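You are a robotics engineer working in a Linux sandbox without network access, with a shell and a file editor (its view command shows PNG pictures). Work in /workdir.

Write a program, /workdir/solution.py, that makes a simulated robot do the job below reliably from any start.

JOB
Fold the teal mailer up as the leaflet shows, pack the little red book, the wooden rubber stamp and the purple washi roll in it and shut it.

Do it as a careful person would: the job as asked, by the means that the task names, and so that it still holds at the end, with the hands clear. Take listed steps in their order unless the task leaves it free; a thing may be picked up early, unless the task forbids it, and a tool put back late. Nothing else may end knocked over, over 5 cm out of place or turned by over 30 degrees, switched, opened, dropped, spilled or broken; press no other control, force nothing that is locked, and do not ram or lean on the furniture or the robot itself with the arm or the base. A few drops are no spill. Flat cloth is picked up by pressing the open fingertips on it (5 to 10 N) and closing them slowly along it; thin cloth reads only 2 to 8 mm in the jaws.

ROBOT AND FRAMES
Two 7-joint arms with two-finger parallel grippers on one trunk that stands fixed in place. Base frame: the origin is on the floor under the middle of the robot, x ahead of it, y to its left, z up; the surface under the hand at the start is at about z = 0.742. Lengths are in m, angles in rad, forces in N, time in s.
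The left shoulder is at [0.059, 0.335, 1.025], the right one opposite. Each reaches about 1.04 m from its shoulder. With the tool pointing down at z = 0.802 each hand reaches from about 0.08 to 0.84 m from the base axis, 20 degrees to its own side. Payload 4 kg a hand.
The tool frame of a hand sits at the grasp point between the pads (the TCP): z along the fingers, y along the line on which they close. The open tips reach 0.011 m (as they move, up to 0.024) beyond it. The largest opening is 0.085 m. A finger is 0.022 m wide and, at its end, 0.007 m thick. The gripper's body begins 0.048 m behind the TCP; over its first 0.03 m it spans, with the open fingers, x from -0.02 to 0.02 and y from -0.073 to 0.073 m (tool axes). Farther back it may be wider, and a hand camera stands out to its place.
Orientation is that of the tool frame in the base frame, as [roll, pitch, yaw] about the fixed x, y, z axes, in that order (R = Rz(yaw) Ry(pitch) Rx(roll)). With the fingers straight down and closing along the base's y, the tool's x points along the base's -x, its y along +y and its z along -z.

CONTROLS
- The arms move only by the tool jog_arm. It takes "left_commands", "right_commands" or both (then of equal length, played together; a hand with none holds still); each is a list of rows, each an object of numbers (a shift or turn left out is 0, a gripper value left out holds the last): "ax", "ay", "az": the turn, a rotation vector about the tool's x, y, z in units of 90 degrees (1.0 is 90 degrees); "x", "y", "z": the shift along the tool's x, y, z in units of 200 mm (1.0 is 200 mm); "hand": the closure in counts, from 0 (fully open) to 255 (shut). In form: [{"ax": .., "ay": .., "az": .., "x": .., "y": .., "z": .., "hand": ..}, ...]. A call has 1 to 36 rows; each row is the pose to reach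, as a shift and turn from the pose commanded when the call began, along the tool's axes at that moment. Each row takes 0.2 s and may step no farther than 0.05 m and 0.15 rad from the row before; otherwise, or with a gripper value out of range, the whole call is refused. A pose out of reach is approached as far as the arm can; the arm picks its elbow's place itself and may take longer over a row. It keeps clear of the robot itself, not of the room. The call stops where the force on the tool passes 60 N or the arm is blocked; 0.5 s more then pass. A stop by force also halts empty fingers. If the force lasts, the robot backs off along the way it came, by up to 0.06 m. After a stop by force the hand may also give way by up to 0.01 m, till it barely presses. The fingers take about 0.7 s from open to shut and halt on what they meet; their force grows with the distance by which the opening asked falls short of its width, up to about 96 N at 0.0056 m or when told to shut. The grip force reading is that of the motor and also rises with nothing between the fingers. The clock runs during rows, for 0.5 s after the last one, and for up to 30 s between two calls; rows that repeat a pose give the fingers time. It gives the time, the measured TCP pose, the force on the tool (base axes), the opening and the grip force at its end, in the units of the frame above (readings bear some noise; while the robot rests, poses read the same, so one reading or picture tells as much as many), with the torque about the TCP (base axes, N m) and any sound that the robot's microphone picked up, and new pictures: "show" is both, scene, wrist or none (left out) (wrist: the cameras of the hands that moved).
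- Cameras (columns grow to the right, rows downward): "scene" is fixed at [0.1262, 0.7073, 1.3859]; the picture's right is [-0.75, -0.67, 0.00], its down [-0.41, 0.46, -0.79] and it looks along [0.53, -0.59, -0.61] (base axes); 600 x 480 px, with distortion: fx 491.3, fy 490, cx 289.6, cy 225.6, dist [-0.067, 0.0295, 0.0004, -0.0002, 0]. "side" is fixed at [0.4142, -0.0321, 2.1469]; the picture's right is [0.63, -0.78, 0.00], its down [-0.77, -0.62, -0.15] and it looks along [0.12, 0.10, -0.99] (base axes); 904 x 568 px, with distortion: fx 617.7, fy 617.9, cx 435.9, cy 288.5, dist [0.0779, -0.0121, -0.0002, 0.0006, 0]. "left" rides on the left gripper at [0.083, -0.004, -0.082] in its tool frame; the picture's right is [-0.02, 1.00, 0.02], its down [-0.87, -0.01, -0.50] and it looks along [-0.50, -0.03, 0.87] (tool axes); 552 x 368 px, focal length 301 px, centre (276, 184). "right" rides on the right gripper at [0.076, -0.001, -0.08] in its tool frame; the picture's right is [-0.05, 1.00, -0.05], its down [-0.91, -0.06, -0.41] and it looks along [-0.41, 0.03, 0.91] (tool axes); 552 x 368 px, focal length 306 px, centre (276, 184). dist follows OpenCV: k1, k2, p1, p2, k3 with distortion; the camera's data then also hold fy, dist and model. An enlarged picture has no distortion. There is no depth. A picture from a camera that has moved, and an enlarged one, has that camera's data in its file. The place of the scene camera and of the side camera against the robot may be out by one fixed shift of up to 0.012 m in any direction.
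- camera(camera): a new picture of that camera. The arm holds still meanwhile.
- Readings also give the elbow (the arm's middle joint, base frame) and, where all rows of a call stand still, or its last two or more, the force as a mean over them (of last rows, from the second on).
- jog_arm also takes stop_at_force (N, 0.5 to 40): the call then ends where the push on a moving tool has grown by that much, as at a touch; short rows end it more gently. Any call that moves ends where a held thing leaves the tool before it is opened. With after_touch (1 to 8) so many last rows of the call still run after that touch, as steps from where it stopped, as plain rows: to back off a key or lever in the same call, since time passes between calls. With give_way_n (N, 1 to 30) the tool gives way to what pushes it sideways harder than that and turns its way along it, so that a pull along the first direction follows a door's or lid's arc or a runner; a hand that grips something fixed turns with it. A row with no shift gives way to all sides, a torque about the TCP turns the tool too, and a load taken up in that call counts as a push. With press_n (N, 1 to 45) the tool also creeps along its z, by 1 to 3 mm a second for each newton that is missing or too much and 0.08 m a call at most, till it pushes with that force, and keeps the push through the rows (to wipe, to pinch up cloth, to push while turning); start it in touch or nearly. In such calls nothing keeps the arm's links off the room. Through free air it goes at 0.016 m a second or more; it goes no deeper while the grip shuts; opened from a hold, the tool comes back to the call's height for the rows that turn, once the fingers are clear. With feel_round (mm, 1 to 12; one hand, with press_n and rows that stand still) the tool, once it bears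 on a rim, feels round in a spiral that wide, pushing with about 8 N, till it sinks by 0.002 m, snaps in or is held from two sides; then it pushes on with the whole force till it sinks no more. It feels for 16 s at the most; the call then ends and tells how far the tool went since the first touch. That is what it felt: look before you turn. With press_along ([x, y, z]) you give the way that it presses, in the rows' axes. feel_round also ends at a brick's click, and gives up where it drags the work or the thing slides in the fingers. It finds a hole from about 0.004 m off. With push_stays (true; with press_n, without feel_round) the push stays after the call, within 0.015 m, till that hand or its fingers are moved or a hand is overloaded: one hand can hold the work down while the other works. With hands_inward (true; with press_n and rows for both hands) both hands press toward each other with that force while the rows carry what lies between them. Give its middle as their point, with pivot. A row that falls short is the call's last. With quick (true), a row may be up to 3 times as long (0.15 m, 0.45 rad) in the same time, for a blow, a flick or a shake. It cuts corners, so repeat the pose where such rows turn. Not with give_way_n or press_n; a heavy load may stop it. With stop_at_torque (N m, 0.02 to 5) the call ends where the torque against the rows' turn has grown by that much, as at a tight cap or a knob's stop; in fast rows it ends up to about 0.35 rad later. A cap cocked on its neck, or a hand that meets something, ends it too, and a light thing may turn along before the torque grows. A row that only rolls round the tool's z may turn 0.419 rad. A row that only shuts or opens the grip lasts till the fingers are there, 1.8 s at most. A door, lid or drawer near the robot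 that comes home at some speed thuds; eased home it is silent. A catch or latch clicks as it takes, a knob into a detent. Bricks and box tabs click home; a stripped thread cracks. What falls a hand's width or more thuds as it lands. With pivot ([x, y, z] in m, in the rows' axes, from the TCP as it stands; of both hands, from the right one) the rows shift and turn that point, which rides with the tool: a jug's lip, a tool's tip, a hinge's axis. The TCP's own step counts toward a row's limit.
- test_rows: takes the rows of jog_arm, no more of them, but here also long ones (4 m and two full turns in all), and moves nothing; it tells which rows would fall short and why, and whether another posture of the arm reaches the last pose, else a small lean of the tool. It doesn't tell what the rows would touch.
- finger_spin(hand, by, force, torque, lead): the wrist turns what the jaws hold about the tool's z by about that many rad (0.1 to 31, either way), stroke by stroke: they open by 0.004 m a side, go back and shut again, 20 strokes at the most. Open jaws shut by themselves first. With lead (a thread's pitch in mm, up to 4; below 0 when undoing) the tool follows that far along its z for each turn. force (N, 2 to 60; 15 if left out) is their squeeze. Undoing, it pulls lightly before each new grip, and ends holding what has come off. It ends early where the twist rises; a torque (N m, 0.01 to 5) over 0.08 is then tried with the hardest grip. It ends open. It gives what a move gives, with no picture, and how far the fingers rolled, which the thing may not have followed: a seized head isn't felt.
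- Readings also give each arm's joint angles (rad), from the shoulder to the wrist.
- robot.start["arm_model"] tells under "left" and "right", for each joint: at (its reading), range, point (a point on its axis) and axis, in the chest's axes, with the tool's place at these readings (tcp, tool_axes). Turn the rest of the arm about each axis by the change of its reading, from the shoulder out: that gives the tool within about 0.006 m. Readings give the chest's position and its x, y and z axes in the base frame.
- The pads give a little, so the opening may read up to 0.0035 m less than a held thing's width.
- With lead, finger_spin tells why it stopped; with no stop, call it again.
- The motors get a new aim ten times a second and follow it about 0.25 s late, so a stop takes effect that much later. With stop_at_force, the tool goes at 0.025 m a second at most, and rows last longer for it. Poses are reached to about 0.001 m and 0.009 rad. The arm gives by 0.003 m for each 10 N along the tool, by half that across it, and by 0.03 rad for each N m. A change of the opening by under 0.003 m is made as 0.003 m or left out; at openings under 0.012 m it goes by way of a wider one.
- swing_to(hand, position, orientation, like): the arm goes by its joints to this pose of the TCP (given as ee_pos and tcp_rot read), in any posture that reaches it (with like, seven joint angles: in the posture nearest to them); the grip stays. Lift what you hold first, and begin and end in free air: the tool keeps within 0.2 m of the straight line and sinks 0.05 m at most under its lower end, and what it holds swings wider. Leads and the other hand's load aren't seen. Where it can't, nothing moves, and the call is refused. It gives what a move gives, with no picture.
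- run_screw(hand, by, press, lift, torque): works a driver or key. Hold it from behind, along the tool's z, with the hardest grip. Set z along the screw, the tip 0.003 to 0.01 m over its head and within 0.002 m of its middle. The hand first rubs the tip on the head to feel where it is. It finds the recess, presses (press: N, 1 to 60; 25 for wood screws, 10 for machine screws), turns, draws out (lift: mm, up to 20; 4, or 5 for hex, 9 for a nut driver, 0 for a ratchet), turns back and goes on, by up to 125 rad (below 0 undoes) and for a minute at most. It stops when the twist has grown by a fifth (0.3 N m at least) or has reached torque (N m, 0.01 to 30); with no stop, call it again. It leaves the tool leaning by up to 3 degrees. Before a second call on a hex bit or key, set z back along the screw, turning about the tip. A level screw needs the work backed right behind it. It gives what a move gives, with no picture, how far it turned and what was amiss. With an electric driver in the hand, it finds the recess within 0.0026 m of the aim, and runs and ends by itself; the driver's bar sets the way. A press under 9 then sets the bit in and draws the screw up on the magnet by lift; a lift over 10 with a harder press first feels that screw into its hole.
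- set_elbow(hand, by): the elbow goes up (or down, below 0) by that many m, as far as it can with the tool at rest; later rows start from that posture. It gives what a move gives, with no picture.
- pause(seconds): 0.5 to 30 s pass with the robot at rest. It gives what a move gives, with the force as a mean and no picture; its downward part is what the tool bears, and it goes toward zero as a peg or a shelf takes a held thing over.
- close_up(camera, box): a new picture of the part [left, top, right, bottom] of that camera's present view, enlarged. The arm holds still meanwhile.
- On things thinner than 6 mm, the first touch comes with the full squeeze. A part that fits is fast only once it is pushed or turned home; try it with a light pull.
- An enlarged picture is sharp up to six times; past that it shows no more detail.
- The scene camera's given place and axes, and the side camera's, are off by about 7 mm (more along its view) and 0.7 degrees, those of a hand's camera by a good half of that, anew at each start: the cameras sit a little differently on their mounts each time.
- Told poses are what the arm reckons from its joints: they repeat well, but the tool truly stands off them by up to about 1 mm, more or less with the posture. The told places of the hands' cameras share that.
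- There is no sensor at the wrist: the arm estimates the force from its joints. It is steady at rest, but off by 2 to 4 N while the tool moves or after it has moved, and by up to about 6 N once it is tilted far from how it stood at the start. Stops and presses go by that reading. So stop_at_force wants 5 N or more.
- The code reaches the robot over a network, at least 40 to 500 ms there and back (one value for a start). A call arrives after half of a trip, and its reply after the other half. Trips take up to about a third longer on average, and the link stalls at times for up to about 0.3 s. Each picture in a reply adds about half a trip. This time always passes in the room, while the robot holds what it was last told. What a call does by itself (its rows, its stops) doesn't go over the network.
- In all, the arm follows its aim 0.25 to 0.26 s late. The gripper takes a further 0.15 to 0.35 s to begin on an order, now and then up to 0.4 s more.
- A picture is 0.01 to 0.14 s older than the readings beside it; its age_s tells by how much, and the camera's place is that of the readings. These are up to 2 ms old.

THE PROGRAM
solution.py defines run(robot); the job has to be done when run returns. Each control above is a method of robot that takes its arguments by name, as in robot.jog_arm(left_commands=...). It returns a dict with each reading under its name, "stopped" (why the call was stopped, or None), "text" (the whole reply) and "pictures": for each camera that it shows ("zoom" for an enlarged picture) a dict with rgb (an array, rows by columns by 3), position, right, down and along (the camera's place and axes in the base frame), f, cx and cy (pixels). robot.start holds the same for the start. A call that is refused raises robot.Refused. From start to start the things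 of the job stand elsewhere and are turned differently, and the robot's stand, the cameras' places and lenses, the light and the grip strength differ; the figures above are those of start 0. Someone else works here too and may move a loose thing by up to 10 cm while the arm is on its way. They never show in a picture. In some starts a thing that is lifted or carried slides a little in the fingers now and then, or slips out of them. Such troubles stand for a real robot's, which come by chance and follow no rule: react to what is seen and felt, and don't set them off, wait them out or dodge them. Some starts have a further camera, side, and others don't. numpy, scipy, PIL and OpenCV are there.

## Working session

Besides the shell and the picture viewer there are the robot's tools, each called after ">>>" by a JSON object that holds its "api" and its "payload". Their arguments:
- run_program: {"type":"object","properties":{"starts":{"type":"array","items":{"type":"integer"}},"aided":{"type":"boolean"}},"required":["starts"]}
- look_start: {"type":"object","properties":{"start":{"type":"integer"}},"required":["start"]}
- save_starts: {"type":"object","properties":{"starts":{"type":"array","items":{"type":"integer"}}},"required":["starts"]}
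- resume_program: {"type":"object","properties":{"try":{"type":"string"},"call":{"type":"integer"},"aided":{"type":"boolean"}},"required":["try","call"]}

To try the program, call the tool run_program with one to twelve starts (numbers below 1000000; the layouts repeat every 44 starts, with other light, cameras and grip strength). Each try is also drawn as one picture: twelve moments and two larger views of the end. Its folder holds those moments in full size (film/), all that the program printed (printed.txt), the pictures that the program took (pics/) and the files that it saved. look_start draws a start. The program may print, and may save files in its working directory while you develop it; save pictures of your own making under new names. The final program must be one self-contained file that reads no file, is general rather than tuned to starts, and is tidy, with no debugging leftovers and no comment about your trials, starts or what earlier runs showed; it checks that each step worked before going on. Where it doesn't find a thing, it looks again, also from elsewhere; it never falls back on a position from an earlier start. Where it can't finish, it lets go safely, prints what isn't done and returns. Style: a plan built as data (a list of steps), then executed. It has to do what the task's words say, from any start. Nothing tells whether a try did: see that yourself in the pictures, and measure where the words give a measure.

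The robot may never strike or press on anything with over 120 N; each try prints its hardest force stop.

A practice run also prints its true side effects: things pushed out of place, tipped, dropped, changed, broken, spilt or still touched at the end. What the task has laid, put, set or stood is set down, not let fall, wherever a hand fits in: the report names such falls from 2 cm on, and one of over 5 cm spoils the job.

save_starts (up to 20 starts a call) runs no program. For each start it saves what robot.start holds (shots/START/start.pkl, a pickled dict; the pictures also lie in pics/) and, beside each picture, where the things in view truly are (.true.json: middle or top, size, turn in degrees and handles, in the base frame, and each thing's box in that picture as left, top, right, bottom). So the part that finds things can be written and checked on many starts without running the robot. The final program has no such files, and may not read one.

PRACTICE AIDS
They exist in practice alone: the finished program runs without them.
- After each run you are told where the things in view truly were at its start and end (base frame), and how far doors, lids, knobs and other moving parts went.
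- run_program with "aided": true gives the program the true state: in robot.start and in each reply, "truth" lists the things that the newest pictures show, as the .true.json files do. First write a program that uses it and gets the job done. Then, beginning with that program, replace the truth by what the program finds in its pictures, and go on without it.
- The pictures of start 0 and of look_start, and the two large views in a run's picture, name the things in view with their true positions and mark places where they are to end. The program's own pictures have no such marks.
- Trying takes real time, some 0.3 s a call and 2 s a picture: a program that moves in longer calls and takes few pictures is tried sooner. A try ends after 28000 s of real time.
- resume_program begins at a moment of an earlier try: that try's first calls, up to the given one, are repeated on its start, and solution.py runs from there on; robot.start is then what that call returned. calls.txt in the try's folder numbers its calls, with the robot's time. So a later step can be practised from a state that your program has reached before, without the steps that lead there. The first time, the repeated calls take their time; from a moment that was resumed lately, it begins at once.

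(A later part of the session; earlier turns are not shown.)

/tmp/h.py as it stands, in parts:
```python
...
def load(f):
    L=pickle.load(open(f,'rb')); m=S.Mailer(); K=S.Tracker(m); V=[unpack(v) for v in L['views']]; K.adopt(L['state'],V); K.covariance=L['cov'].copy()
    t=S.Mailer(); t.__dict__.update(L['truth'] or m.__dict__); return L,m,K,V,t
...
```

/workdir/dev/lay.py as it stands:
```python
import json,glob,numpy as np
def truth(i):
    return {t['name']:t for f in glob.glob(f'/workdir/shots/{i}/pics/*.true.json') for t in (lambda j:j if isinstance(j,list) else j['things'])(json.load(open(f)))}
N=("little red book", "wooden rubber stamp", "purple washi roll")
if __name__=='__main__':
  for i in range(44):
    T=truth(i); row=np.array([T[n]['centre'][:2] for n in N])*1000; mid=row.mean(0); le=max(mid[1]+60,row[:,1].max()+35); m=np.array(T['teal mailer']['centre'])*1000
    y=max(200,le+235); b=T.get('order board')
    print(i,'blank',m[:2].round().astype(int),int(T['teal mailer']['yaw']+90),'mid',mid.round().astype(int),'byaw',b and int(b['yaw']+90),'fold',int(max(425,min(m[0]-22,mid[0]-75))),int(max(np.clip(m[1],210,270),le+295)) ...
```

View /workdir/runs/059_start26/film.png

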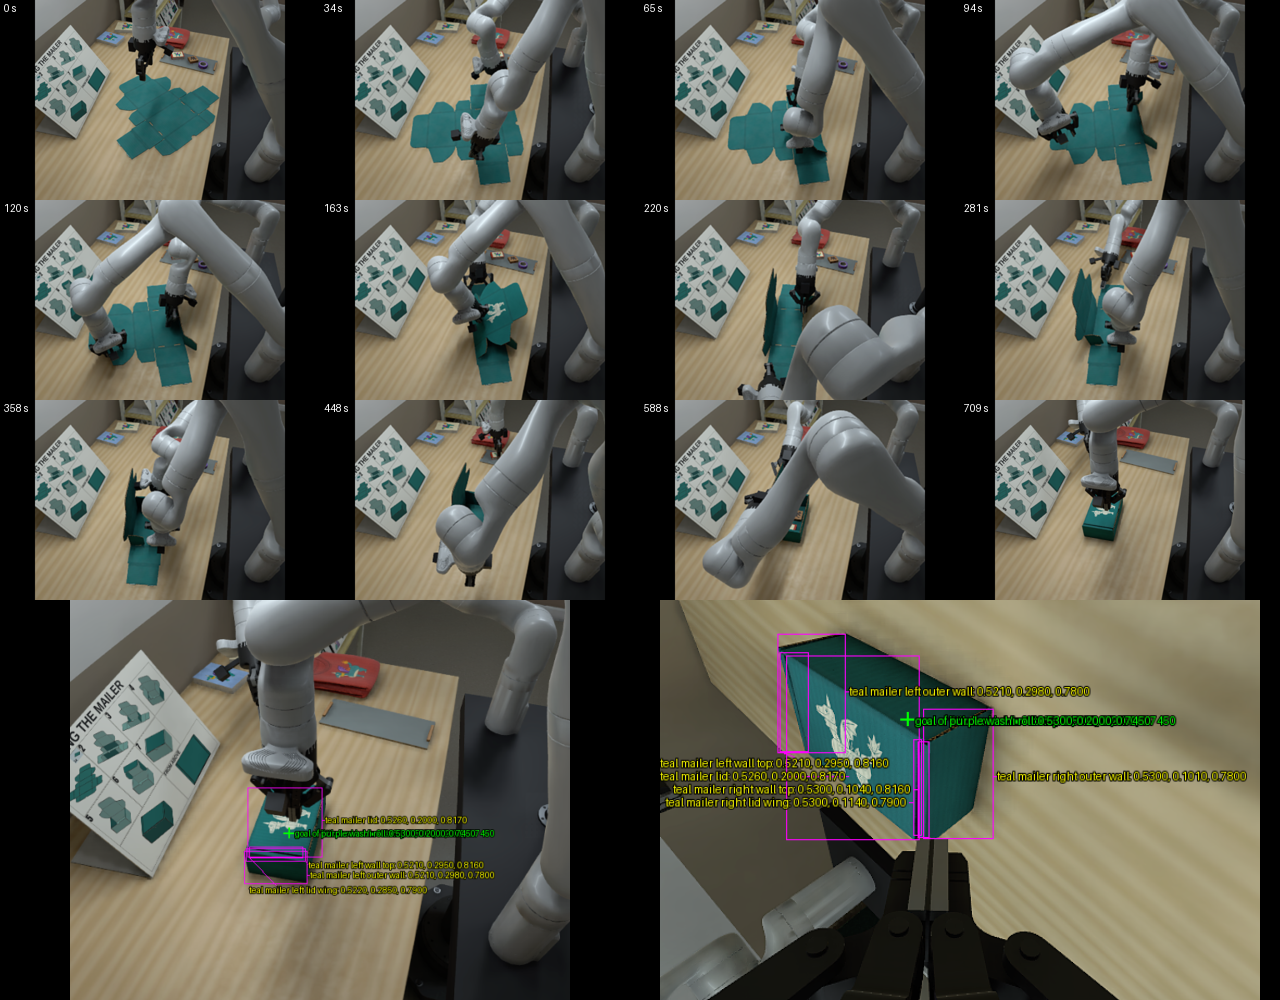

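View /workdir/runs/059_start125/film.png

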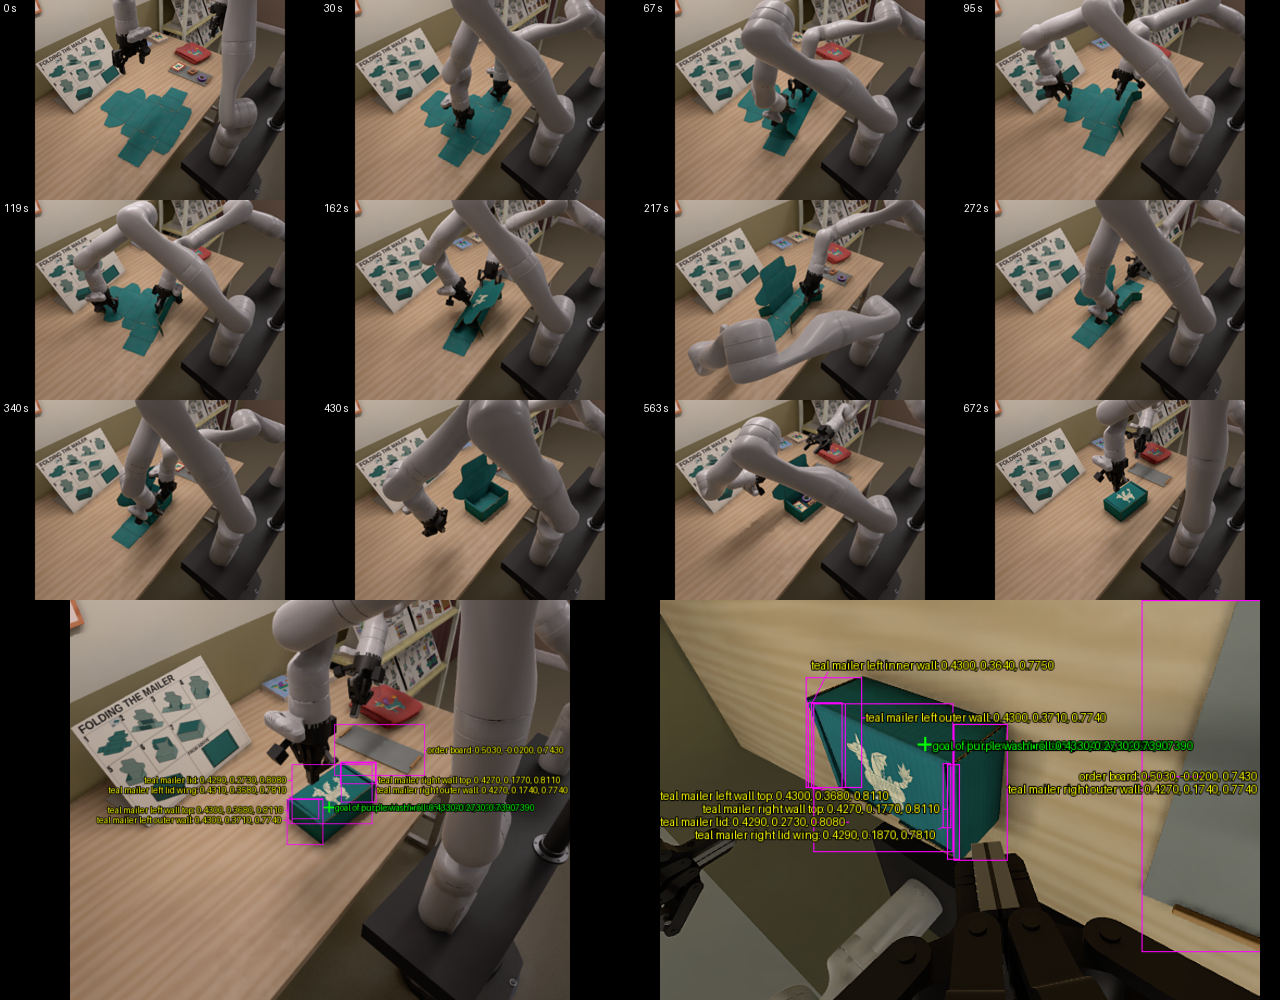

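```bash
cd /workdir && dev/s 59 125 2 2; dev/s 59 125 20 23; python3 - <<'E'
import pickle,glob
for f in sorted(glob.glob('runs/059_start125/find_*.pkl')):
    t=pickle.load(open(f,'rb'))['truth']; print(f[-18:],t and (t['centre'],t['yaw']))
E
grep -h '!' runs/059_*/log.txt | grep -v click | cut -c1-110 | sort | uniq -c | sort -rn | head
```

```text
# 059_start125
== 2 find the things to pack
1   FIND book 0.78 (99 -430 22 77) w58.6 ERR(2 4 2 0 1) 
1   FIND stamp 0.83 (-2 -428 23 -20) w48.5 ERR(-1 3 2 0 1) 
1   FIND roll 0.90 (-76 -397 22 -15) w50.2 ERR(0 3 2 0 1) 
# 059_start125
== 20 draw the box to the tray
223 411s slide_mailer R(-60.4 -43.3 45.1) e(0.2 -0.3 0.1) F(0 0 -3) w2.9 g60
224 413s slide_mailer R(-60.2 -42.3 44.0) e(0.4 0.6 3.0) F(1 0 3) w2.9 g59
227 LOOK(0 0 0) 0.95
== 21 let go of the front wall
228 416s leave_front_wall R(-59.7 -43.2 44.6) e(0.5 0.4 0.1) F(1 0 -2) w30.1
229 418s leave_front_wall R(-129.9 -213.8 134.6) e(0.4 -0.2 0.1) F(1 0 -1) w30.1
== 22 pack the book
230 421s go_freely R(165.5 -283.3 110.8) e(-0.2 -0.3 -0.3) F(1 0 -1) w78.8
231   FIND book 0.83 (165 -285 22 -88) w58.0 ERR(0 2 0 0 0) 
232 423s go_freely R(165.6 -284.6 41.7) e(0.2 0.1 0.4) F(1 1 -1) w78.8
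233   FIND book 0.81 (165 -285 22 -88) w57.9 ERR(0 2 0 0 -0) 
234 425s take R(164.7 -285.0 33.0) e(-0.3 -0.3 0.1) F(1 -1 -1) w67.7
235 427s take R(166.8 -284.4 14.2) e(1.7 0.3 3.3) F(1 -1 5) w68.0
236 430s take R(168.7 -284.2 14.6) e(3.5 0.2 6.1) F(3 0 7) w58.3 g18
238 431s take R(165.1 -284.2 40.7) e(0.1 0.2 0.2) F(3 -1 -2) w58.3 g17
239 438s carry_in R(-29.6 -264.7 43.6) e(0.4 0.2 0.2) F(1 0 -1) w58.3 g17
240 440s carry_in R(-30.0 -264.8 43.7) e(0.1 0.1 0.2) F(1 0 -2) w58.3 g17
241 444s carry_in R(-14.8 11.6 101.6) e(0.3 -0.4 -0.9) F(1 -1 -1) w58.3 g17
244 LOOK(-1 0 0) 0.91 book(-15 11 102 0)
   SEAT 0.96 scale - 0 (-0.8 -0.3 0.4) tilt 1
246 446s carry_in R(4.7 12.1 27.0) e(-0.3 0.0 -0.5) F(1 0 -0) w58.3 g18
247 449s set_down R(6.0 12.3 11.5) e(1.0 0.2 7.1) F(2 -2 -1) w58.0 g17 J(0.9 1.3 -0.6 0.6 0.7 1.3 1.9)
   ! stopped in row 8 (right hand): the force on the tool changed by as much as was asked
248 451s set_down R(4.9 12.1 12.8) e(-1.0 -0.2 0.0) F(2 -1 0) w63.5
249 453s push_book_aside L(-0.2 104.7 24.9) e(-0.2 -0.3 -0.1) F(0 -2 3) w0.0
250 457s push_book_aside R(5.4 12.5 37.0) e(-1.0 0.2 0.3) F(2 0 0) w0.0
251 460s push_book_aside R(4.0 1.4 11.7) e(-1.0 -0.2 -0.2) F(1 -1 -1) w0.0
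252 462s push_book_aside L(-0.3 185.4 85.7) e(-0.4 0.4 0.8) F(-1 1 3) w0.0
253 463s carry_in R(4.4 1.9 87.3) e(-0.6 0.3 0.4) F(2 1 -2) w0.0
254 464s box_is_fuller R(-16.1 0.2 105.3) e(-1.2 0.2 0.3) F(2 -1 -1) w85.1
256 467s box_is_fuller R(-31.5 -265.3 110.9) e(-1.5 -0.3 0.9) F(2 -1 0) w85.1
   COVERED 4437 True
== 23 pack the stamp
257 468s go_freely R(67.6 -307.7 111.0) e(-2.0 -0.7 0.8) F(1 0 -2) w69.1
258 469s go_freely R(69.4 -307.1 110.3) F(1 -1 0) w69.1
259   FIND stamp 0.78 (71 -305 23 -7) w47.3 ERR(1 1 0 0 -1) 
260 471s go_freely R(71.5 -304.9 40.9) e(0.1 -0.2 0.4) F(2 0 0) w69.1
261   FIND stamp 0.75 (71 -305 23 -7) w47.6 ERR(0 0 0 0 -0) 
262 473s take R(70.7 -305.5 31.6) e(-0.1 -0.2 -0.5) F(1 -1 -1) w58.0
263 475s take R(70.8 -305.0 10.0) e(0.0 0.3 -0.1) F(3 -1 0) w58.0
264 477s take R(71.0 -305.1 8.4) e(0.2 0.2 0.2) F(3 -1 0) w48.1 g17
266 478s take R(71.3 -305.9 40.6) e(0.5 -0.6 0.4) F(1 -2 0) w48.1 g18
267 480s carry_in R(-30.0 -265.2 45.6) e(0.1 -0.4 -0.4) F(3 0 -2) w48.1 g17
268 483s carry_in R(-23.0 -27.3 104.5) e(0.0 -0.4 -0.5) F(1 0 -2) w48.1 g18
271 LOOK(0 2 0) 0.95 book(4 45 11 -2) stamp(-23 -29 111 -90)
   SEAT 0.89 scale - 0 (1.0 0.3 6.4) tilt 7
273 486s carry_in R(-22.8 -27.7 30.5) e(0.2 -0.8 0.5) F(1 -1 -2) w48.1 g17
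274 488s set_down R(-22.8 -26.7 8.2) e(0.2 0.2 1.2) F(1 -1 1) w48.1 g17
275 490s set_down R(-23.0 -26.7 8.5) e(0.0 0.1 0.5) F(1 -1 -2) w53.3
276 491s carry_in R(-23.2 -26.7 83.1) e(-0.2 0.1 0.1) F(2 0 -2) w53.3
277 492s box_is_fuller R(-15.0 -0.6 105.7) e(-0.0 -0.5 0.7) F(0 -1 0) w85.1
279 495s box_is_fuller R(-29.9 -265.6 110.3) e(0.1 -0.6 0.3) F(3 1 0) w85.1
   COVERED 6288 True
/find_001_book.pkl ([0.59, -0.016, 0.75], 92.0)
/find_001_roll.pkl ([0.414, -0.028, 0.75], -152.0)
find_001_stamp.pkl ([0.494, -0.039, 0.751], -95.0)
/find_231_book.pkl ([0.59, -0.016, 0.75], 92.0)
/find_233_book.pkl ([0.59, -0.016, 0.75], 92.0)
find_259_stamp.pkl ([0.494, -0.035, 0.751], -97.0)
find_261_stamp.pkl ([0.494, -0.035, 0.751], -97.0)
/find_283_roll.pkl ([0.415, -0.022, 0.75], -154.0)
/find_285_roll.pkl ([0.415, -0.022, 0.75], -154.0)
      5    ! stopped in row 3 (right hand): the held thing left the tool
      3    ! stopped in row 8 (right hand): the force on the tool changed by as much as was asked
      1    ! stopped in row 7 (right hand): the force on the tool changed by as much as was asked
      1    ! stopped in row 5 (right hand): the held thing left the tool
      1    ! stopped in row 25 (right hand): the held thing left the tool
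      1    ! stopped in row 2 (right hand): the held thing left the tool
      1    ! stopped in row 1 (right hand): the held thing left the tool
```

```bash
cd /workdir && dev/final && cp solution.py dev/final_060.py
grep -n -E "DEV_|pickle|open\(|truth" solution.py; ls runs | grep -E "start4[4-8][0-9]$"
```

```text
unused def run
1742 lines 140 max width 0 over 140
```

>>> {"api": "run_program", "payload": {"starts": [441,442,443,444,445,448,449,451,453,454,474,477]}}

```text
start 441: the program ran to its end; ended at 670 s after 384 calls; force stops 0; side effects: none; picture: runs/060_start441/film.png
truly, at the start (base frame, m): teal mailer middle [0.36, 0.229, 0.746], turned -94.0 degrees; little red book middle [0.622, -0.112, 0.758], turned -27.0 degrees; teal mailer inside top [0.364, 0.228, 0.747], turned -94.0 degrees; wooden rubber stamp middle [0.436, -0.136, 0.759], turned -70.0 degrees; purple washi roll middle [0.531, -0.139, 0.759], turned -78.0 degrees; teal mailer back wall middle [0.456, 0.222, 0.746], turned to -0.0 degrees (shut 90.0, open 0.0); teal mailer left back ear middle [0.462, 0.343, 0.746], turned to 0.0 degrees (shut 90.0, open 0.0); teal mailer lid middle [0.549, 0.216, 0.746], turned to -0.0 degrees (shut 90.0, open 0.0); teal mailer left lid wing middle [0.557, 0.33, 0.746], turned to 0.0 degrees (shut 90.0, open 0.0); teal mailer left outer wall middle [0.369, 0.363, 0.746], turned to -0.0 degrees (shut 90.0, open 0.0); order board middle [0.536, -0.122, 0.751], turned -84.0 degrees; teal mailer left wall top middle [0.372, 0.403, 0.746], turned to 0.0 degrees (shut 90.0, open 0.0); teal mailer right back ear middle [0.446, 0.101, 0.746], turned to 0.0 degrees (shut 90.0, open 0.0); teal mailer tuck flap middle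 [0.639, 0.21, 0.746], turned to -0.0 degrees (shut 90.0, open 0.0); teal mailer right lid wing middle [0.541, 0.102, 0.746], turned to 0.0 degrees (shut 90.0, open 0.0); teal mailer left inner wall middle [0.374, 0.442, 0.746], turned to 0.0 degrees (shut 90.0, open 0.0)
truly, at the end (base frame, m): teal mailer middle [0.497, 0.2, 0.746], turned -89.0 degrees; wooden rubber stamp middle [0.473, 0.172, 0.756], turned -89.0 degrees; purple washi roll middle [0.525, 0.172, 0.756], turned -46.0 degrees; teal mailer left wall top middle [0.495, 0.295, 0.819], turned to 87.6 degrees (shut 90.0, open 0.0); teal mailer right wall top middle [0.499, 0.105, 0.819], turned to 86.5 degrees (shut 90.0, open 0.0); teal mailer left lid wing middle [0.497, 0.286, 0.789], turned to 92.5 degrees (shut 90.0, open 0.0); teal mailer lid middle [0.498, 0.2, 0.816], turned to 91.5 degrees (shut 90.0, open 0.0); teal mailer left front ear middle [0.462, 0.295, 0.781], turned to 89.5 degrees (shut 90.0, open 0.0); teal mailer left inner wall middle [0.495, 0.292, 0.783], turned to 91.8 degrees (shut 90.0, open 0.0); teal mailer left outer wall middle [0.495, 0.299, 0.782], turned to 89.6 degrees (shut 90.0, open 0.0); teal mailer right outer wall middle [0.499, 0.102, 0.782], turned to 89.6 degrees (shut 90.0, open 0.0); teal mailer right lid wing middle [0.501, 0.115, 0.789], turned to 93.5 degrees (shut 90.0, open 0.0); teal mailer right inner wall middle [0.499, 0.109, 0.783], turned to 92.9 degrees (shut 90.0, open 0.0); teal mailer left back ear middle [0.527, 0.296, 0.78], turned to 89.5 degrees (shut 90.0, open 0.0); teal mailer front wall middle [0.438, 0.199, 0.782], turned to 89.4 degrees (shut 90.0, open 0.0); teal mailer tuck flap middle [0.441, 0.199, 0.781], turned to 88.2 degrees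 (shut 90.0, open 0.0)
truly, parts that move: teal mailer back wall turns from 90 (shut) to 0 (open) degrees: -0 at the start, -0 to 163.2 on the way, 90.8 at the end; teal mailer left back ear turns from 90 (shut) to 0 (open) degrees: 0 at the start, -78.8 to 166.1 on the way, 89.5 at the end; teal mailer lid turns from 90 (shut) to 0 (open) degrees: -0 at the start, -26.6 to 91.5 on the way, 91.5 at the end; teal mailer left lid wing turns from 90 (shut) to 0 (open) degrees: 0 at the start, 0 to 158.3 on the way, 92.5 at the end; teal mailer left outer wall turns from 90 (shut) to 0 (open) degrees: -0 at the start, -0 to 90.4 on the way, 89.6 at the end; teal mailer left wall top turns from 90 (shut) to 0 (open) degrees: 0 at the start, 0 to 99.2 on the way, 87.6 at the end; teal mailer right back ear turns from 90 (shut) to 0 (open) degrees: 0 at the start, -78.8 to 162.6 on the way, 89.5 at the end; teal mailer tuck flap turns from 90 (shut) to 0 (open) degrees: -0 at the start, -0.1 to 118.1 on the way, 88.2 at the end
The mailer is folded, packed and shut.

start 442: the program ran to its end; ended at 811 s after 375 calls; force stops 0; side effects: none; picture: runs/060_start442/film.png
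truly, at the start (base frame, m): teal mailer middle [0.419, 0.356, 0.742], turned -47.0 degrees; little red book middle [0.657, -0.078, 0.754], turned -87.0 degrees; teal mailer inside top [0.422, 0.359, 0.744], turned -47.0 degrees; wooden rubber stamp middle [0.58, -0.057, 0.755], turned -4.0 degrees; purple washi roll middle [0.468, -0.072, 0.755], turned 87.0 degrees; order board middle [0.568, -0.068, 0.747], turned -87.0 degrees; teal mailer back wall middle [0.489, 0.422, 0.742], turned to -0.0 degrees (shut 90.0, open 0.0); teal mailer lid middle [0.558, 0.485, 0.742], turned to -0.0 degrees (shut 90.0, open 0.0); teal mailer left back ear middle [0.405, 0.509, 0.742], turned to 0.0 degrees (shut 90.0, open 0.0); teal mailer right back ear middle [0.571, 0.331, 0.742], turned to 0.0 degrees (shut 90.0, open 0.0); teal mailer left outer wall middle [0.327, 0.455, 0.742], turned to -0.0 degrees (shut 90.0, open 0.0); teal mailer left lid wing middle [0.48, 0.569, 0.742], turned to 0.0 degrees (shut 90.0, open 0.0); teal mailer right outer wall middle [0.511, 0.257, 0.742], turned to -0.0 degrees (shut 90.0, open 0.0); teal mailer right lid wing middle [0.636, 0.401, 0.742], turned to 0.0 degrees (shut 90.0, open 0.0); teal mailer front wall middle [0.349, 0.292, 0.742], turned to 0.0 degrees (shut 90.0, open 0.0); teal mailer right front ear middle [0.433, 0.203, 0.742], turned to -0.0 degrees (shut 90.0, open 0.0)
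truly, at the end (base frame, m): teal mailer middle [0.489, 0.222, 0.742], turned -90.0 degrees; little red book middle [0.49, 0.268, 0.751], turned 178.0 degrees; wooden rubber stamp middle [0.461, 0.195, 0.752], turned 90.0 degrees; purple washi roll middle [0.512, 0.193, 0.752], turned 113.0 degrees; teal mailer left wall top middle [0.489, 0.317, 0.815], turned to 86.6 degrees (shut 90.0, open 0.0); teal mailer right wall top middle [0.489, 0.126, 0.815], turned to 87.5 degrees (shut 90.0, open 0.0); teal mailer left lid wing middle [0.491, 0.307, 0.786], turned to 93.5 degrees (shut 90.0, open 0.0); teal mailer lid middle [0.49, 0.222, 0.813], turned to 91.5 degrees (shut 90.0, open 0.0); teal mailer left front ear middle [0.456, 0.317, 0.778], turned to 89.5 degrees (shut 90.0, open 0.0); teal mailer left inner wall middle [0.489, 0.313, 0.78], turned to 92.8 degrees (shut 90.0, open 0.0); teal mailer left outer wall middle [0.489, 0.32, 0.779], turned to 89.6 degrees (shut 90.0, open 0.0); teal mailer right outer wall middle [0.489, 0.123, 0.779], turned to 89.6 degrees (shut 90.0, open 0.0); order board middle [0.568, -0.068, 0.747], turned -87.0 degrees; teal mailer right lid wing middle [0.491, 0.136, 0.786], turned to 93.8 degrees (shut 90.0, open 0.0); teal mailer right inner wall middle [0.489, 0.13, 0.779], turned to 91.9 degrees (shut 90.0, open 0.0); teal mailer left back ear middle [0.521, 0.317, 0.777], turned to 89.5 degrees (shut 90.0, open 0.0)
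truly, parts that move: teal mailer back wall turns from 90 (shut) to 0 (open) degrees: -0 at the start, -0 to 163.2 on the way, 90.8 at the end; teal mailer lid turns from 90 (shut) to 0 (open) degrees: -0 at the start, -26.4 to 91.5 on the way, 91.5 at the end; teal mailer left back ear turns from 90 (shut) to 0 (open) degrees: 0 at the start, -78.8 to 164.9 on the way, 89.5 at the end; teal mailer right back ear turns from 90 (shut) to 0 (open) degrees: 0 at the start, -78.8 to 163.7 on the way, 89.5 at the end; teal mailer left outer wall turns from 90 (shut) to 0 (open) degrees: -0 at the start, -0 to 90.3 on the way, 89.6 at the end; teal mailer left lid wing turns from 90 (shut) to 0 (open) degrees: 0 at the start, 0 to 159.7 on the way, 93.5 at the end; teal mailer right outer wall turns from 90 (shut) to 0 (open) degrees: -0 at the start, -0 to 90.3 on the way, 89.6 at the end; teal mailer right lid wing turns from 90 (shut) to 0 (open) degrees: 0 at the start, 0 to 160 on the way, 93.8 at the end
The mailer is folded, packed and shut.

start 443: the program ran to its end; ended at 719 s after 402 calls; force stops 0; side effects: none; picture: runs/060_start443/film.png
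truly, at the start (base frame, m): teal mailer middle [0.447, 0.299, 0.739], turned -115.0 degrees; little red book middle [0.57, -0.097, 0.751], turned -175.0 degrees; teal mailer inside top [0.451, 0.298, 0.74], turned -115.0 degrees; wooden rubber stamp middle [0.481, -0.114, 0.752], turned 85.0 degrees; purple washi roll middle [0.397, -0.117, 0.752], turned 18.0 degrees; order board middle [0.491, -0.12, 0.744], turned -88.0 degrees; teal mailer left outer wall middle [0.505, 0.421, 0.739], turned to -0.0 degrees (shut 90.0, open 0.0); teal mailer left back ear middle [0.585, 0.369, 0.739], turned to 0.0 degrees (shut 90.0, open 0.0); teal mailer left wall top middle [0.522, 0.457, 0.739], turned to 0.0 degrees (shut 90.0, open 0.0); teal mailer back wall middle [0.534, 0.258, 0.739], turned to -0.0 degrees (shut 90.0, open 0.0); teal mailer left front ear middle [0.414, 0.449, 0.739], turned to -0.0 degrees (shut 90.0, open 0.0); teal mailer left inner wall middle [0.539, 0.493, 0.739], turned to 0.0 degrees (shut 90.0, open 0.0); teal mailer front wall middle [0.361, 0.34, 0.739], turned to 0.0 degrees (shut 90.0, open 0.0); teal mailer left lid wing middle [0.667, 0.321, 0.739], turned to 0.0 degrees (shut 90.0, open 0.0); teal mailer right lid wing middle [0.569, 0.115, 0.739], turned to 0.0 degrees (shut 90.0, open 0.0); teal mailer lid middle [0.618, 0.218, 0.739], turned to -0.0 degrees (shut 90.0, open 0.0)
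truly, at the end (base frame, m): teal mailer middle [0.501, 0.196, 0.739], turned -90.0 degrees; little red book middle [0.505, 0.247, 0.748], turned -3.0 degrees; teal mailer inside top [0.505, 0.196, 0.74], turned -90.0 degrees; wooden rubber stamp middle [0.473, 0.169, 0.749], turned 89.0 degrees; purple washi roll middle [0.526, 0.167, 0.749], turned 48.0 degrees; teal mailer left wall top middle [0.501, 0.291, 0.812], turned to 89.3 degrees (shut 90.0, open 0.0); teal mailer right wall top middle [0.501, 0.101, 0.812], turned to 88.9 degrees (shut 90.0, open 0.0); teal mailer left lid wing middle [0.503, 0.281, 0.782], turned to 93.8 degrees (shut 90.0, open 0.0); teal mailer lid middle [0.501, 0.196, 0.81], turned to 91.5 degrees (shut 90.0, open 0.0); teal mailer left front ear middle [0.468, 0.291, 0.774], turned to 89.7 degrees (shut 90.0, open 0.0); teal mailer right back ear middle [0.533, 0.101, 0.774], turned to 89.5 degrees (shut 90.0, open 0.0); teal mailer left inner wall middle [0.501, 0.287, 0.776], turned to 90.1 degrees (shut 90.0, open 0.0); teal mailer left outer wall middle [0.501, 0.295, 0.776], turned to 89.6 degrees (shut 90.0, open 0.0); teal mailer right outer wall middle [0.501, 0.098, 0.776], turned to 89.6 degrees (shut 90.0, open 0.0); teal mailer right lid wing middle [0.503, 0.111, 0.782], turned to 93.0 degrees (shut 90.0, open 0.0); teal mailer left back ear middle [0.533, 0.291, 0.774], turned to 89.7 degrees (shut 90.0, open 0.0)
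truly, parts that move: teal mailer left outer wall turns from 90 (shut) to 0 (open) degrees: -0 at the start, -0 to 90.4 on the way, 89.6 at the end; teal mailer left back ear turns from 90 (shut) to 0 (open) degrees: 0 at the start, -78.8 to 166.1 on the way, 89.7 at the end; teal mailer left wall top turns from 90 (shut) to 0 (open) degrees: 0 at the start, 0 to 98.7 on the way, 89.3 at the end; teal mailer back wall turns from 90 (shut) to 0 (open) degrees: -0 at the start, -0 to 163.2 on the way, 90.8 at the end; teal mailer left front ear turns from 90 (shut) to 0 (open) degrees: -0 at the start, -78.7 to 171.9 on the way, 89.7 at the end; teal mailer left inner wall turns from 90 (shut) to 0 (open) degrees: 0 at the start, 0 to 101.6 on the way, 90.1 at the end; teal mailer front wall turns from 90 (shut) to 0 (open) degrees: 0 at the start, 0 to 161.5 on the way, 89.4 at the end; teal mailer left lid wing turns from 90 (shut) to 0 (open) degrees: 0 at the start, 0 to 161.4 on the way, 93.8 at the end
The mailer is folded, packed and shut.

start 444: the program ran to its end; ended at 678 s after 377 calls; force stops 0; side effects: none; picture: runs/060_start444/film.png
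truly, at the start (base frame, m): teal mailer middle [0.499, 0.203, 0.739], turned -116.0 degrees; little red book middle [0.529, -0.239, 0.751], turned 22.0 degrees; teal mailer inside top [0.502, 0.201, 0.741], turned -116.0 degrees; wooden rubber stamp middle [0.439, -0.234, 0.752], turned 65.0 degrees; purple washi roll middle [0.37, -0.235, 0.751], turned -155.0 degrees; order board middle [0.454, -0.226, 0.745], turned -92.0 degrees; teal mailer right outer wall middle [0.44, 0.081, 0.739], turned to -0.0 degrees (shut 90.0, open 0.0); teal mailer right front ear middle [0.361, 0.134, 0.739], turned to -0.0 degrees (shut 90.0, open 0.0); teal mailer right wall top middle [0.423, 0.045, 0.739], turned to 0.0 degrees (shut 90.0, open 0.0); teal mailer right back ear middle [0.531, 0.053, 0.739], turned to 0.0 degrees (shut 90.0, open 0.0); teal mailer front wall middle [0.413, 0.244, 0.739], turned to 0.0 degrees (shut 90.0, open 0.0); teal mailer right inner wall middle [0.406, 0.01, 0.739], turned to 0.0 degrees (shut 90.0, open 0.0); teal mailer back wall middle [0.585, 0.161, 0.739], turned to -0.0 degrees (shut 90.0, open 0.0); teal mailer right lid wing middle [0.62, 0.018, 0.739], turned to 0.0 degrees (shut 90.0, open 0.0); teal mailer left front ear middle [0.466, 0.353, 0.739], turned to -0.0 degrees (shut 90.0, open 0.0); teal mailer lid middle [0.67, 0.121, 0.739], turned to -0.0 degrees (shut 90.0, open 0.0)
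truly, at the end (base frame, m): teal mailer middle [0.491, 0.2, 0.739], turned -90.0 degrees; little red book middle [0.496, 0.245, 0.748], turned 180.0 degrees; teal mailer inside top [0.495, 0.2, 0.741], turned -90.0 degrees; wooden rubber stamp middle [0.469, 0.174, 0.749], turned 90.0 degrees; purple washi roll middle [0.518, 0.171, 0.748], turned -126.0 degrees; teal mailer left wall top middle [0.492, 0.296, 0.812], turned to 87.7 degrees (shut 90.0, open 0.0); teal mailer right wall top middle [0.491, 0.105, 0.812], turned to 86.9 degrees (shut 90.0, open 0.0); teal mailer left lid wing middle [0.494, 0.286, 0.783], turned to 92.8 degrees (shut 90.0, open 0.0); teal mailer lid middle [0.492, 0.2, 0.81], turned to 91.5 degrees (shut 90.0, open 0.0); teal mailer left front ear middle [0.459, 0.296, 0.775], turned to 89.5 degrees (shut 90.0, open 0.0); teal mailer left inner wall middle [0.492, 0.292, 0.777], turned to 91.7 degrees (shut 90.0, open 0.0); teal mailer left outer wall middle [0.492, 0.299, 0.776], turned to 89.6 degrees (shut 90.0, open 0.0); teal mailer right outer wall middle [0.491, 0.102, 0.776], turned to 89.6 degrees (shut 90.0, open 0.0); teal mailer right lid wing middle [0.493, 0.115, 0.783], turned to 93.4 degrees (shut 90.0, open 0.0); teal mailer left back ear middle [0.524, 0.295, 0.774], turned to 89.5 degrees (shut 90.0, open 0.0); teal mailer right inner wall middle [0.491, 0.109, 0.777], turned to 92.5 degrees (shut 90.0, open 0.0)
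truly, parts that move: teal mailer right outer wall turns from 90 (shut) to 0 (open) degrees: -0 at the start, -0 to 90.4 on the way, 89.6 at the end; teal mailer right front ear turns from 90 (shut) to 0 (open) degrees: -0 at the start, -78.9 to 170.9 on the way, 89.5 at the end; teal mailer right wall top turns from 90 (shut) to 0 (open) degrees: 0 at the start, -0.3 to 99.4 on the way, 86.9 at the end; teal mailer right back ear turns from 90 (shut) to 0 (open) degrees: 0 at the start, -78.8 to 161.8 on the way, 89.5 at the end; teal mailer front wall turns from 90 (shut) to 0 (open) degrees: 0 at the start, 0 to 161.8 on the way, 89.5 at the end; teal mailer right inner wall turns from 90 (shut) to 0 (open) degrees: 0 at the start, 0 to 108.7 on the way, 92.5 at the end; teal mailer back wall turns from 90 (shut) to 0 (open) degrees: -0 at the start, -0 to 163.2 on the way, 90.8 at the end; teal mailer right lid wing turns from 90 (shut) to 0 (open) degrees: 0 at the start, 0 to 159.9 on the way, 93.4 at the end
The mailer is folded, packed and shut.

start 445: the program ran to its end; ended at 661 s after 345 calls; force stops 0; side effects: none; picture: runs/060_start445/film.png
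truly, at the start (base frame, m): teal mailer middle [0.394, 0.298, 0.747], turned -110.0 degrees; little red book middle [0.528, -0.17, 0.759], turned 85.0 degrees; teal mailer inside top [0.398, 0.297, 0.748], turned -110.0 degrees; wooden rubber stamp middle [0.442, -0.129, 0.76], turned 106.0 degrees; purple washi roll middle [0.344, -0.139, 0.759], turned 135.0 degrees; teal mailer back wall middle [0.484, 0.265, 0.747], turned to -0.0 degrees (shut 90.0, open 0.0); teal mailer left back ear middle [0.524, 0.38, 0.747], turned to 0.0 degrees (shut 90.0, open 0.0); teal mailer lid middle [0.572, 0.233, 0.747], turned to -0.0 degrees (shut 90.0, open 0.0); teal mailer left lid wing middle [0.611, 0.34, 0.747], turned to 0.0 degrees (shut 90.0, open 0.0); teal mailer left outer wall middle [0.44, 0.425, 0.747], turned to -0.0 degrees (shut 90.0, open 0.0); teal mailer right back ear middle [0.441, 0.152, 0.747], turned to 0.0 degrees (shut 90.0, open 0.0); teal mailer left wall top middle [0.454, 0.462, 0.747], turned to 0.0 degrees (shut 90.0, open 0.0); teal mailer right lid wing middle [0.532, 0.126, 0.747], turned to 0.0 degrees (shut 90.0, open 0.0); teal mailer tuck flap middle [0.657, 0.202, 0.747], turned to -0.0 degrees (shut 90.0, open 0.0); order board middle [0.445, -0.152, 0.752], turned -93.0 degrees; teal mailer left inner wall middle [0.467, 0.499, 0.747], turned to 0.0 degrees (shut 90.0, open 0.0)
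truly, at the end (base frame, m): teal mailer middle [0.485, 0.195, 0.747], turned -91.0 degrees; little red book middle [0.488, 0.227, 0.756], turned 8.0 degrees; teal mailer inside top [0.489, 0.195, 0.748], turned -91.0 degrees; wooden rubber stamp middle [0.455, 0.164, 0.757], turned 100.0 degrees; purple washi roll middle [0.503, 0.162, 0.756], turned 160.0 degrees; teal mailer right lid wing middle [0.556, 0.08, 0.876], turned to -10.4 degrees (shut 90.0, open 0.0); teal mailer tuck flap middle [0.565, 0.194, 0.966], turned to 1.4 degrees (shut 90.0, open 0.0); teal mailer left lid wing middle [0.554, 0.309, 0.877], turned to -0.0 degrees (shut 90.0, open 0.0); teal mailer right wall top middle [0.484, 0.1, 0.82], turned to 88.2 degrees (shut 90.0, open 0.0); teal mailer lid middle [0.552, 0.194, 0.877], turned to -8.3 degrees (shut 90.0, open 0.0); teal mailer right back ear middle [0.516, 0.1, 0.782], turned to 89.5 degrees (shut 90.0, open 0.0); teal mailer right outer wall middle [0.484, 0.097, 0.784], turned to 89.6 degrees (shut 90.0, open 0.0); teal mailer right inner wall middle [0.484, 0.104, 0.784], turned to 91.2 degrees (shut 90.0, open 0.0); teal mailer left wall top middle [0.486, 0.29, 0.82], turned to 87.3 degrees (shut 90.0, open 0.0); order board middle [0.444, -0.152, 0.752], turned -93.0 degrees; teal mailer right front ear middle [0.451, 0.1, 0.782], turned to 89.5 degrees (shut 90.0, open 0.0)
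truly, parts that move: teal mailer back wall turns from 90 (shut) to 0 (open) degrees: -0 at the start, -0 to 163.3 on the way, 89.9 at the end; teal mailer left back ear turns from 90 (shut) to 0 (open) degrees: 0 at the start, -78.8 to 165.3 on the way, 89.5 at the end; teal mailer lid turns from 90 (shut) to 0 (open) degrees: -0 at the start, -26.6 to 30.6 on the way, -8.3 at the end; teal mailer left lid wing turns from 90 (shut) to 0 (open) degrees: 0 at the start, -0.1 to 6 on the way, -0 at the end; teal mailer left outer wall turns from 90 (shut) to 0 (open) degrees: -0 at the start, -0 to 90.4 on the way, 89.6 at the end; teal mailer right back ear turns from 90 (shut) to 0 (open) degrees: 0 at the start, -78.8 to 167.3 on the way, 89.5 at the end; teal mailer left wall top turns from 90 (shut) to 0 (open) degrees: 0 at the start, 0 to 99.1 on the way, 87.3 at the end; teal mailer right lid wing turns from 90 (shut) to 0 (open) degrees: 0 at the start, -14.2 to 9.3 on the way, -10.4 at the end
Could not fold the right wing in: the right wing panel stands at -3 degrees.
Not done: fold the right wing in; change hands; fold the left wing in; fold the tuck flap in; change hands; tuck the flap in; press the lid home.

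start 448: the program ran to its end; ended at 840 s after 381 calls; force stops 0; side effects: none; picture: runs/060_start448/film.png
truly, at the start (base frame, m): teal mailer middle [0.394, 0.217, 0.737], turned -81.0 degrees; little red book middle [0.635, -0.159, 0.749], turned -172.0 degrees; teal mailer inside top [0.398, 0.217, 0.739], turned -81.0 degrees; wooden rubber stamp middle [0.552, -0.196, 0.75], turned -78.0 degrees; purple washi roll middle [0.479, -0.192, 0.749], turned -158.0 degrees; order board middle [0.563, -0.174, 0.743], turned -87.0 degrees; teal mailer right inner wall middle [0.428, 0.005, 0.737], turned to 0.0 degrees (shut 90.0, open 0.0); teal mailer back wall middle [0.488, 0.232, 0.737], turned to -0.0 degrees (shut 90.0, open 0.0); teal mailer right back ear middle [0.506, 0.112, 0.737], turned to 0.0 degrees (shut 90.0, open 0.0); teal mailer lid middle [0.581, 0.247, 0.737], turned to -0.0 degrees (shut 90.0, open 0.0); teal mailer right lid wing middle [0.599, 0.134, 0.737], turned to 0.0 degrees (shut 90.0, open 0.0); teal mailer right wall top middle [0.422, 0.044, 0.737], turned to 0.0 degrees (shut 90.0, open 0.0); folded red t-shirt middle [0.684, -0.363, 0.766]; teal mailer right outer wall middle [0.415, 0.083, 0.737], turned to -0.0 degrees (shut 90.0, open 0.0); folded red t-shirt middle [0.689, -0.355, 0.746]; teal mailer left back ear middle [0.468, 0.351, 0.737], turned to 0.0 degrees (shut 90.0, open 0.0)
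truly, at the end (base frame, m): teal mailer middle [0.492, 0.201, 0.737], turned -90.0 degrees; little red book middle [0.496, 0.25, 0.747], turned -3.0 degrees; teal mailer inside top [0.496, 0.201, 0.739], turned -90.0 degrees; wooden rubber stamp middle [0.467, 0.173, 0.747], turned -90.0 degrees; purple washi roll middle [0.52, 0.172, 0.747], turned -129.0 degrees; teal mailer left wall top middle [0.492, 0.296, 0.811], turned to 88.5 degrees (shut 90.0, open 0.0); teal mailer right wall top middle [0.493, 0.106, 0.811], turned to 85.8 degrees (shut 90.0, open 0.0); teal mailer left lid wing middle [0.494, 0.286, 0.781], turned to 94.2 degrees (shut 90.0, open 0.0); teal mailer lid middle [0.493, 0.201, 0.808], turned to 91.5 degrees (shut 90.0, open 0.0); teal mailer right back ear middle [0.525, 0.106, 0.772], turned to 89.5 degrees (shut 90.0, open 0.0); teal mailer left front ear middle [0.459, 0.296, 0.773], turned to 89.5 degrees (shut 90.0, open 0.0); teal mailer left inner wall middle [0.492, 0.293, 0.775], turned to 91.0 degrees (shut 90.0, open 0.0); teal mailer left outer wall middle [0.492, 0.3, 0.774], turned to 89.6 degrees (shut 90.0, open 0.0); teal mailer right outer wall middle [0.493, 0.103, 0.774], turned to 89.6 degrees (shut 90.0, open 0.0); teal mailer right lid wing middle [0.494, 0.115, 0.781], turned to 92.6 degrees (shut 90.0, open 0.0); teal mailer right inner wall middle [0.493, 0.11, 0.775], turned to 93.6 degrees (shut 90.0, open 0.0)
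truly, parts that move: teal mailer right inner wall turns from 90 (shut) to 0 (open) degrees: 0 at the start, 0 to 109 on the way, 93.6 at the end; teal mailer back wall turns from 90 (shut) to 0 (open) degrees: -0 at the start, -0 to 163.2 on the way, 90.9 at the end; teal mailer right back ear turns from 90 (shut) to 0 (open) degrees: 0 at the start, -78.8 to 163.4 on the way, 89.5 at the end; teal mailer lid turns from 90 (shut) to 0 (open) degrees: -0 at the start, -26.6 to 91.5 on the way, 91.5 at the end; teal mailer right lid wing turns from 90 (shut) to 0 (open) degrees: 0 at the start, 0 to 157.5 on the way, 92.6 at the end; teal mailer right wall top turns from 90 (shut) to 0 (open) degrees: 0 at the start, -0.4 to 99.2 on the way, 85.8 at the end; teal mailer right outer wall turns from 90 (shut) to 0 (open) degrees: -0 at the start, -0 to 90.4 on the way, 89.6 at the end; teal mailer left back ear turns from 90 (shut) to 0 (open) degrees: 0 at the start, -78.8 to 165.4 on the way, 89.5 at the end
The mailer is folded, packed and shut.

start 449: the program ran to its end; ended at 676 s after 370 calls; force stops 0; side effects: none; picture: runs/060_start449/film.png
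truly, at the start (base frame, m): teal mailer middle [0.42, 0.274, 0.744], turned -61.0 degrees; little red book middle [0.546, -0.142, 0.756], turned -148.0 degrees; teal mailer inside top [0.423, 0.276, 0.745], turned -61.0 degrees; wooden rubber stamp middle [0.436, -0.144, 0.757], turned 117.0 degrees; purple washi roll middle [0.368, -0.183, 0.756], turned -52.0 degrees; order board middle [0.457, -0.151, 0.749], turned -85.0 degrees; teal mailer right back ear middle [0.561, 0.213, 0.744], turned to 0.0 degrees (shut 90.0, open 0.0); teal mailer right outer wall middle [0.485, 0.156, 0.744], turned to -0.0 degrees (shut 90.0, open 0.0); teal mailer back wall middle [0.504, 0.32, 0.744], turned to -0.0 degrees (shut 90.0, open 0.0); teal mailer right wall top middle [0.504, 0.121, 0.744], turned to 0.0 degrees (shut 90.0, open 0.0); teal mailer right front ear middle [0.396, 0.122, 0.744], turned to -0.0 degrees (shut 90.0, open 0.0); teal mailer right inner wall middle [0.523, 0.086, 0.744], turned to 0.0 degrees (shut 90.0, open 0.0); teal mailer right lid wing middle [0.641, 0.265, 0.744], turned to 0.0 degrees (shut 90.0, open 0.0); teal mailer front wall middle [0.337, 0.228, 0.744], turned to 0.0 degrees (shut 90.0, open 0.0); teal mailer lid middle [0.586, 0.365, 0.744], turned to -0.0 degrees (shut 90.0, open 0.0); teal mailer left back ear middle [0.444, 0.426, 0.744], turned to 0.0 degrees (shut 90.0, open 0.0)
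truly, at the end (base frame, m): teal mailer middle [0.496, 0.199, 0.744], turned -90.0 degrees; little red book middle [0.497, 0.247, 0.753], turned -2.0 degrees; teal mailer inside top [0.5, 0.199, 0.745], turned -90.0 degrees; wooden rubber stamp middle [0.469, 0.172, 0.754], turned -90.0 degrees; purple washi roll middle [0.522, 0.168, 0.753], turned -21.0 degrees; teal mailer left wall top middle [0.496, 0.294, 0.817], turned to 87.6 degrees (shut 90.0, open 0.0); teal mailer right wall top middle [0.496, 0.104, 0.817], turned to 86.7 degrees (shut 90.0, open 0.0); teal mailer left lid wing middle [0.498, 0.283, 0.787], turned to 94.9 degrees (shut 90.0, open 0.0); teal mailer lid middle [0.497, 0.199, 0.815], turned to 91.5 degrees (shut 90.0, open 0.0); teal mailer right back ear middle [0.528, 0.104, 0.779], turned to 89.5 degrees (shut 90.0, open 0.0); teal mailer left front ear middle [0.463, 0.294, 0.779], turned to 89.5 degrees (shut 90.0, open 0.0); teal mailer left inner wall middle [0.496, 0.29, 0.781], turned to 91.9 degrees (shut 90.0, open 0.0); teal mailer left outer wall middle [0.496, 0.297, 0.781], turned to 89.6 degrees (shut 90.0, open 0.0); teal mailer right outer wall middle [0.496, 0.1, 0.781], turned to 89.6 degrees (shut 90.0, open 0.0); teal mailer right lid wing middle [0.498, 0.113, 0.787], turned to 93.2 degrees (shut 90.0, open 0.0); teal mailer right inner wall middle [0.496, 0.107, 0.781], turned to 92.8 degrees (shut 90.0, open 0.0)
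truly, parts that move: teal mailer right back ear turns from 90 (shut) to 0 (open) degrees: 0 at the start, -78.8 to 162.8 on the way, 89.5 at the end; teal mailer right outer wall turns from 90 (shut) to 0 (open) degrees: -0 at the start, -0 to 90.4 on the way, 89.6 at the end; teal mailer back wall turns from 90 (shut) to 0 (open) degrees: -0 at the start, -0 to 163.2 on the way, 90.8 at the end; teal mailer right wall top turns from 90 (shut) to 0 (open) degrees: 0 at the start, -0.4 to 99.3 on the way, 86.7 at the end; teal mailer right front ear turns from 90 (shut) to 0 (open) degrees: -0 at the start, -78.4 to 171.9 on the way, 89.5 at the end; teal mailer right inner wall turns from 90 (shut) to 0 (open) degrees: 0 at the start, 0 to 110.1 on the way, 92.8 at the end; teal mailer right lid wing turns from 90 (shut) to 0 (open) degrees: 0 at the start, 0 to 159.5 on the way, 93.2 at the end; teal mailer front wall turns from 90 (shut) to 0 (open) degrees: 0 at the start, 0 to 161.4 on the way, 89.4 at the end
The mailer is folded, packed and shut.

start 451: the program ran to its end; ended at 660 s after 387 calls; force stops 0; side effects: none; picture: runs/060_start451/film.png
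truly, at the start (base frame, m): teal mailer middle [0.436, 0.256, 0.737], turned -58.0 degrees; little red book middle [0.542, -0.22, 0.749], turned -13.0 degrees; teal mailer inside top [0.44, 0.258, 0.738], turned -58.0 degrees; wooden rubber stamp middle [0.461, -0.191, 0.75], turned -37.0 degrees; purple washi roll middle [0.369, -0.2, 0.749], turned -20.0 degrees; teal mailer right outer wall middle [0.508, 0.141, 0.737], turned to -0.0 degrees (shut 90.0, open 0.0); teal mailer right back ear middle [0.58, 0.202, 0.737], turned to 0.0 degrees (shut 90.0, open 0.0); teal mailer back wall middle [0.517, 0.306, 0.737], turned to -0.0 degrees (shut 90.0, open 0.0); teal mailer right wall top middle [0.529, 0.107, 0.737], turned to 0.0 degrees (shut 90.0, open 0.0); teal mailer right front ear middle [0.421, 0.103, 0.737], turned to -0.0 degrees (shut 90.0, open 0.0); teal mailer right inner wall middle [0.549, 0.074, 0.737], turned to 0.0 degrees (shut 90.0, open 0.0); teal mailer front wall middle [0.355, 0.205, 0.737], turned to 0.0 degrees (shut 90.0, open 0.0); order board middle [0.452, -0.217, 0.742], turned -88.0 degrees; teal mailer right lid wing middle [0.657, 0.259, 0.737], turned to 0.0 degrees (shut 90.0, open 0.0); teal mailer lid middle [0.597, 0.356, 0.737], turned to -0.0 degrees (shut 90.0, open 0.0); teal mailer left back ear middle [0.452, 0.408, 0.737], turned to 0.0 degrees (shut 90.0, open 0.0)
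truly, at the end (base frame, m): teal mailer middle [0.501, 0.198, 0.737], turned -89.0 degrees; little red book middle [0.499, 0.248, 0.746], turned 179.0 degrees; teal mailer inside top [0.505, 0.198, 0.738], turned -89.0 degrees; wooden rubber stamp middle [0.473, 0.173, 0.747], turned 91.0 degrees; purple washi roll middle [0.527, 0.171, 0.746], turned 11.0 degrees; teal mailer left wall top middle [0.499, 0.293, 0.81], turned to 89.1 degrees (shut 90.0, open 0.0); teal mailer right wall top middle [0.502, 0.103, 0.81], turned to 88.0 degrees (shut 90.0, open 0.0); teal mailer left lid wing middle [0.501, 0.284, 0.78], turned to 93.1 degrees (shut 90.0, open 0.0); teal mailer right back ear middle [0.534, 0.103, 0.771], turned to 89.5 degrees (shut 90.0, open 0.0); teal mailer lid middle [0.501, 0.198, 0.807], turned to 91.5 degrees (shut 90.0, open 0.0); teal mailer left front ear middle [0.467, 0.293, 0.772], turned to 89.5 degrees (shut 90.0, open 0.0); teal mailer left inner wall middle [0.499, 0.289, 0.774], turned to 90.4 degrees (shut 90.0, open 0.0); teal mailer left outer wall middle [0.499, 0.297, 0.773], turned to 89.6 degrees (shut 90.0, open 0.0); teal mailer right outer wall middle [0.502, 0.1, 0.773], turned to 89.6 degrees (shut 90.0, open 0.0); teal mailer right lid wing middle [0.504, 0.112, 0.78], turned to 92.3 degrees (shut 90.0, open 0.0); teal mailer right inner wall middle [0.502, 0.107, 0.774], turned to 91.4 degrees (shut 90.0, open 0.0)
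truly, parts that move: teal mailer right outer wall turns from 90 (shut) to 0 (open) degrees: -0 at the start, -0 to 90.4 on the way, 89.6 at the end; teal mailer right back ear turns from 90 (shut) to 0 (open) degrees: 0 at the start, -78.8 to 162.5 on the way, 89.5 at the end; teal mailer back wall turns from 90 (shut) to 0 (open) degrees: -0 at the start, -0 to 163.2 on the way, 90.8 at the end; teal mailer right wall top turns from 90 (shut) to 0 (open) degrees: 0 at the start, -0.2 to 99.2 on the way, 88 at the end; teal mailer right front ear turns from 90 (shut) to 0 (open) degrees: -0 at the start, -78.8 to 171.9 on the way, 89.5 at the end; teal mailer right inner wall turns from 90 (shut) to 0 (open) degrees: 0 at the start, 0 to 100.8 on the way, 91.4 at the end; teal mailer front wall turns from 90 (shut) to 0 (open) degrees: 0 at the start, 0 to 161.5 on the way, 89.4 at the end; teal mailer right lid wing turns from 90 (shut) to 0 (open) degrees: 0 at the start, 0 to 158.8 on the way, 92.3 at the end
The mailer is folded, packed and shut.

start 453: the program ran to its end; ended at 702 s after 407 calls; force stops 0; side effects: none; picture: runs/060_start453/film.png
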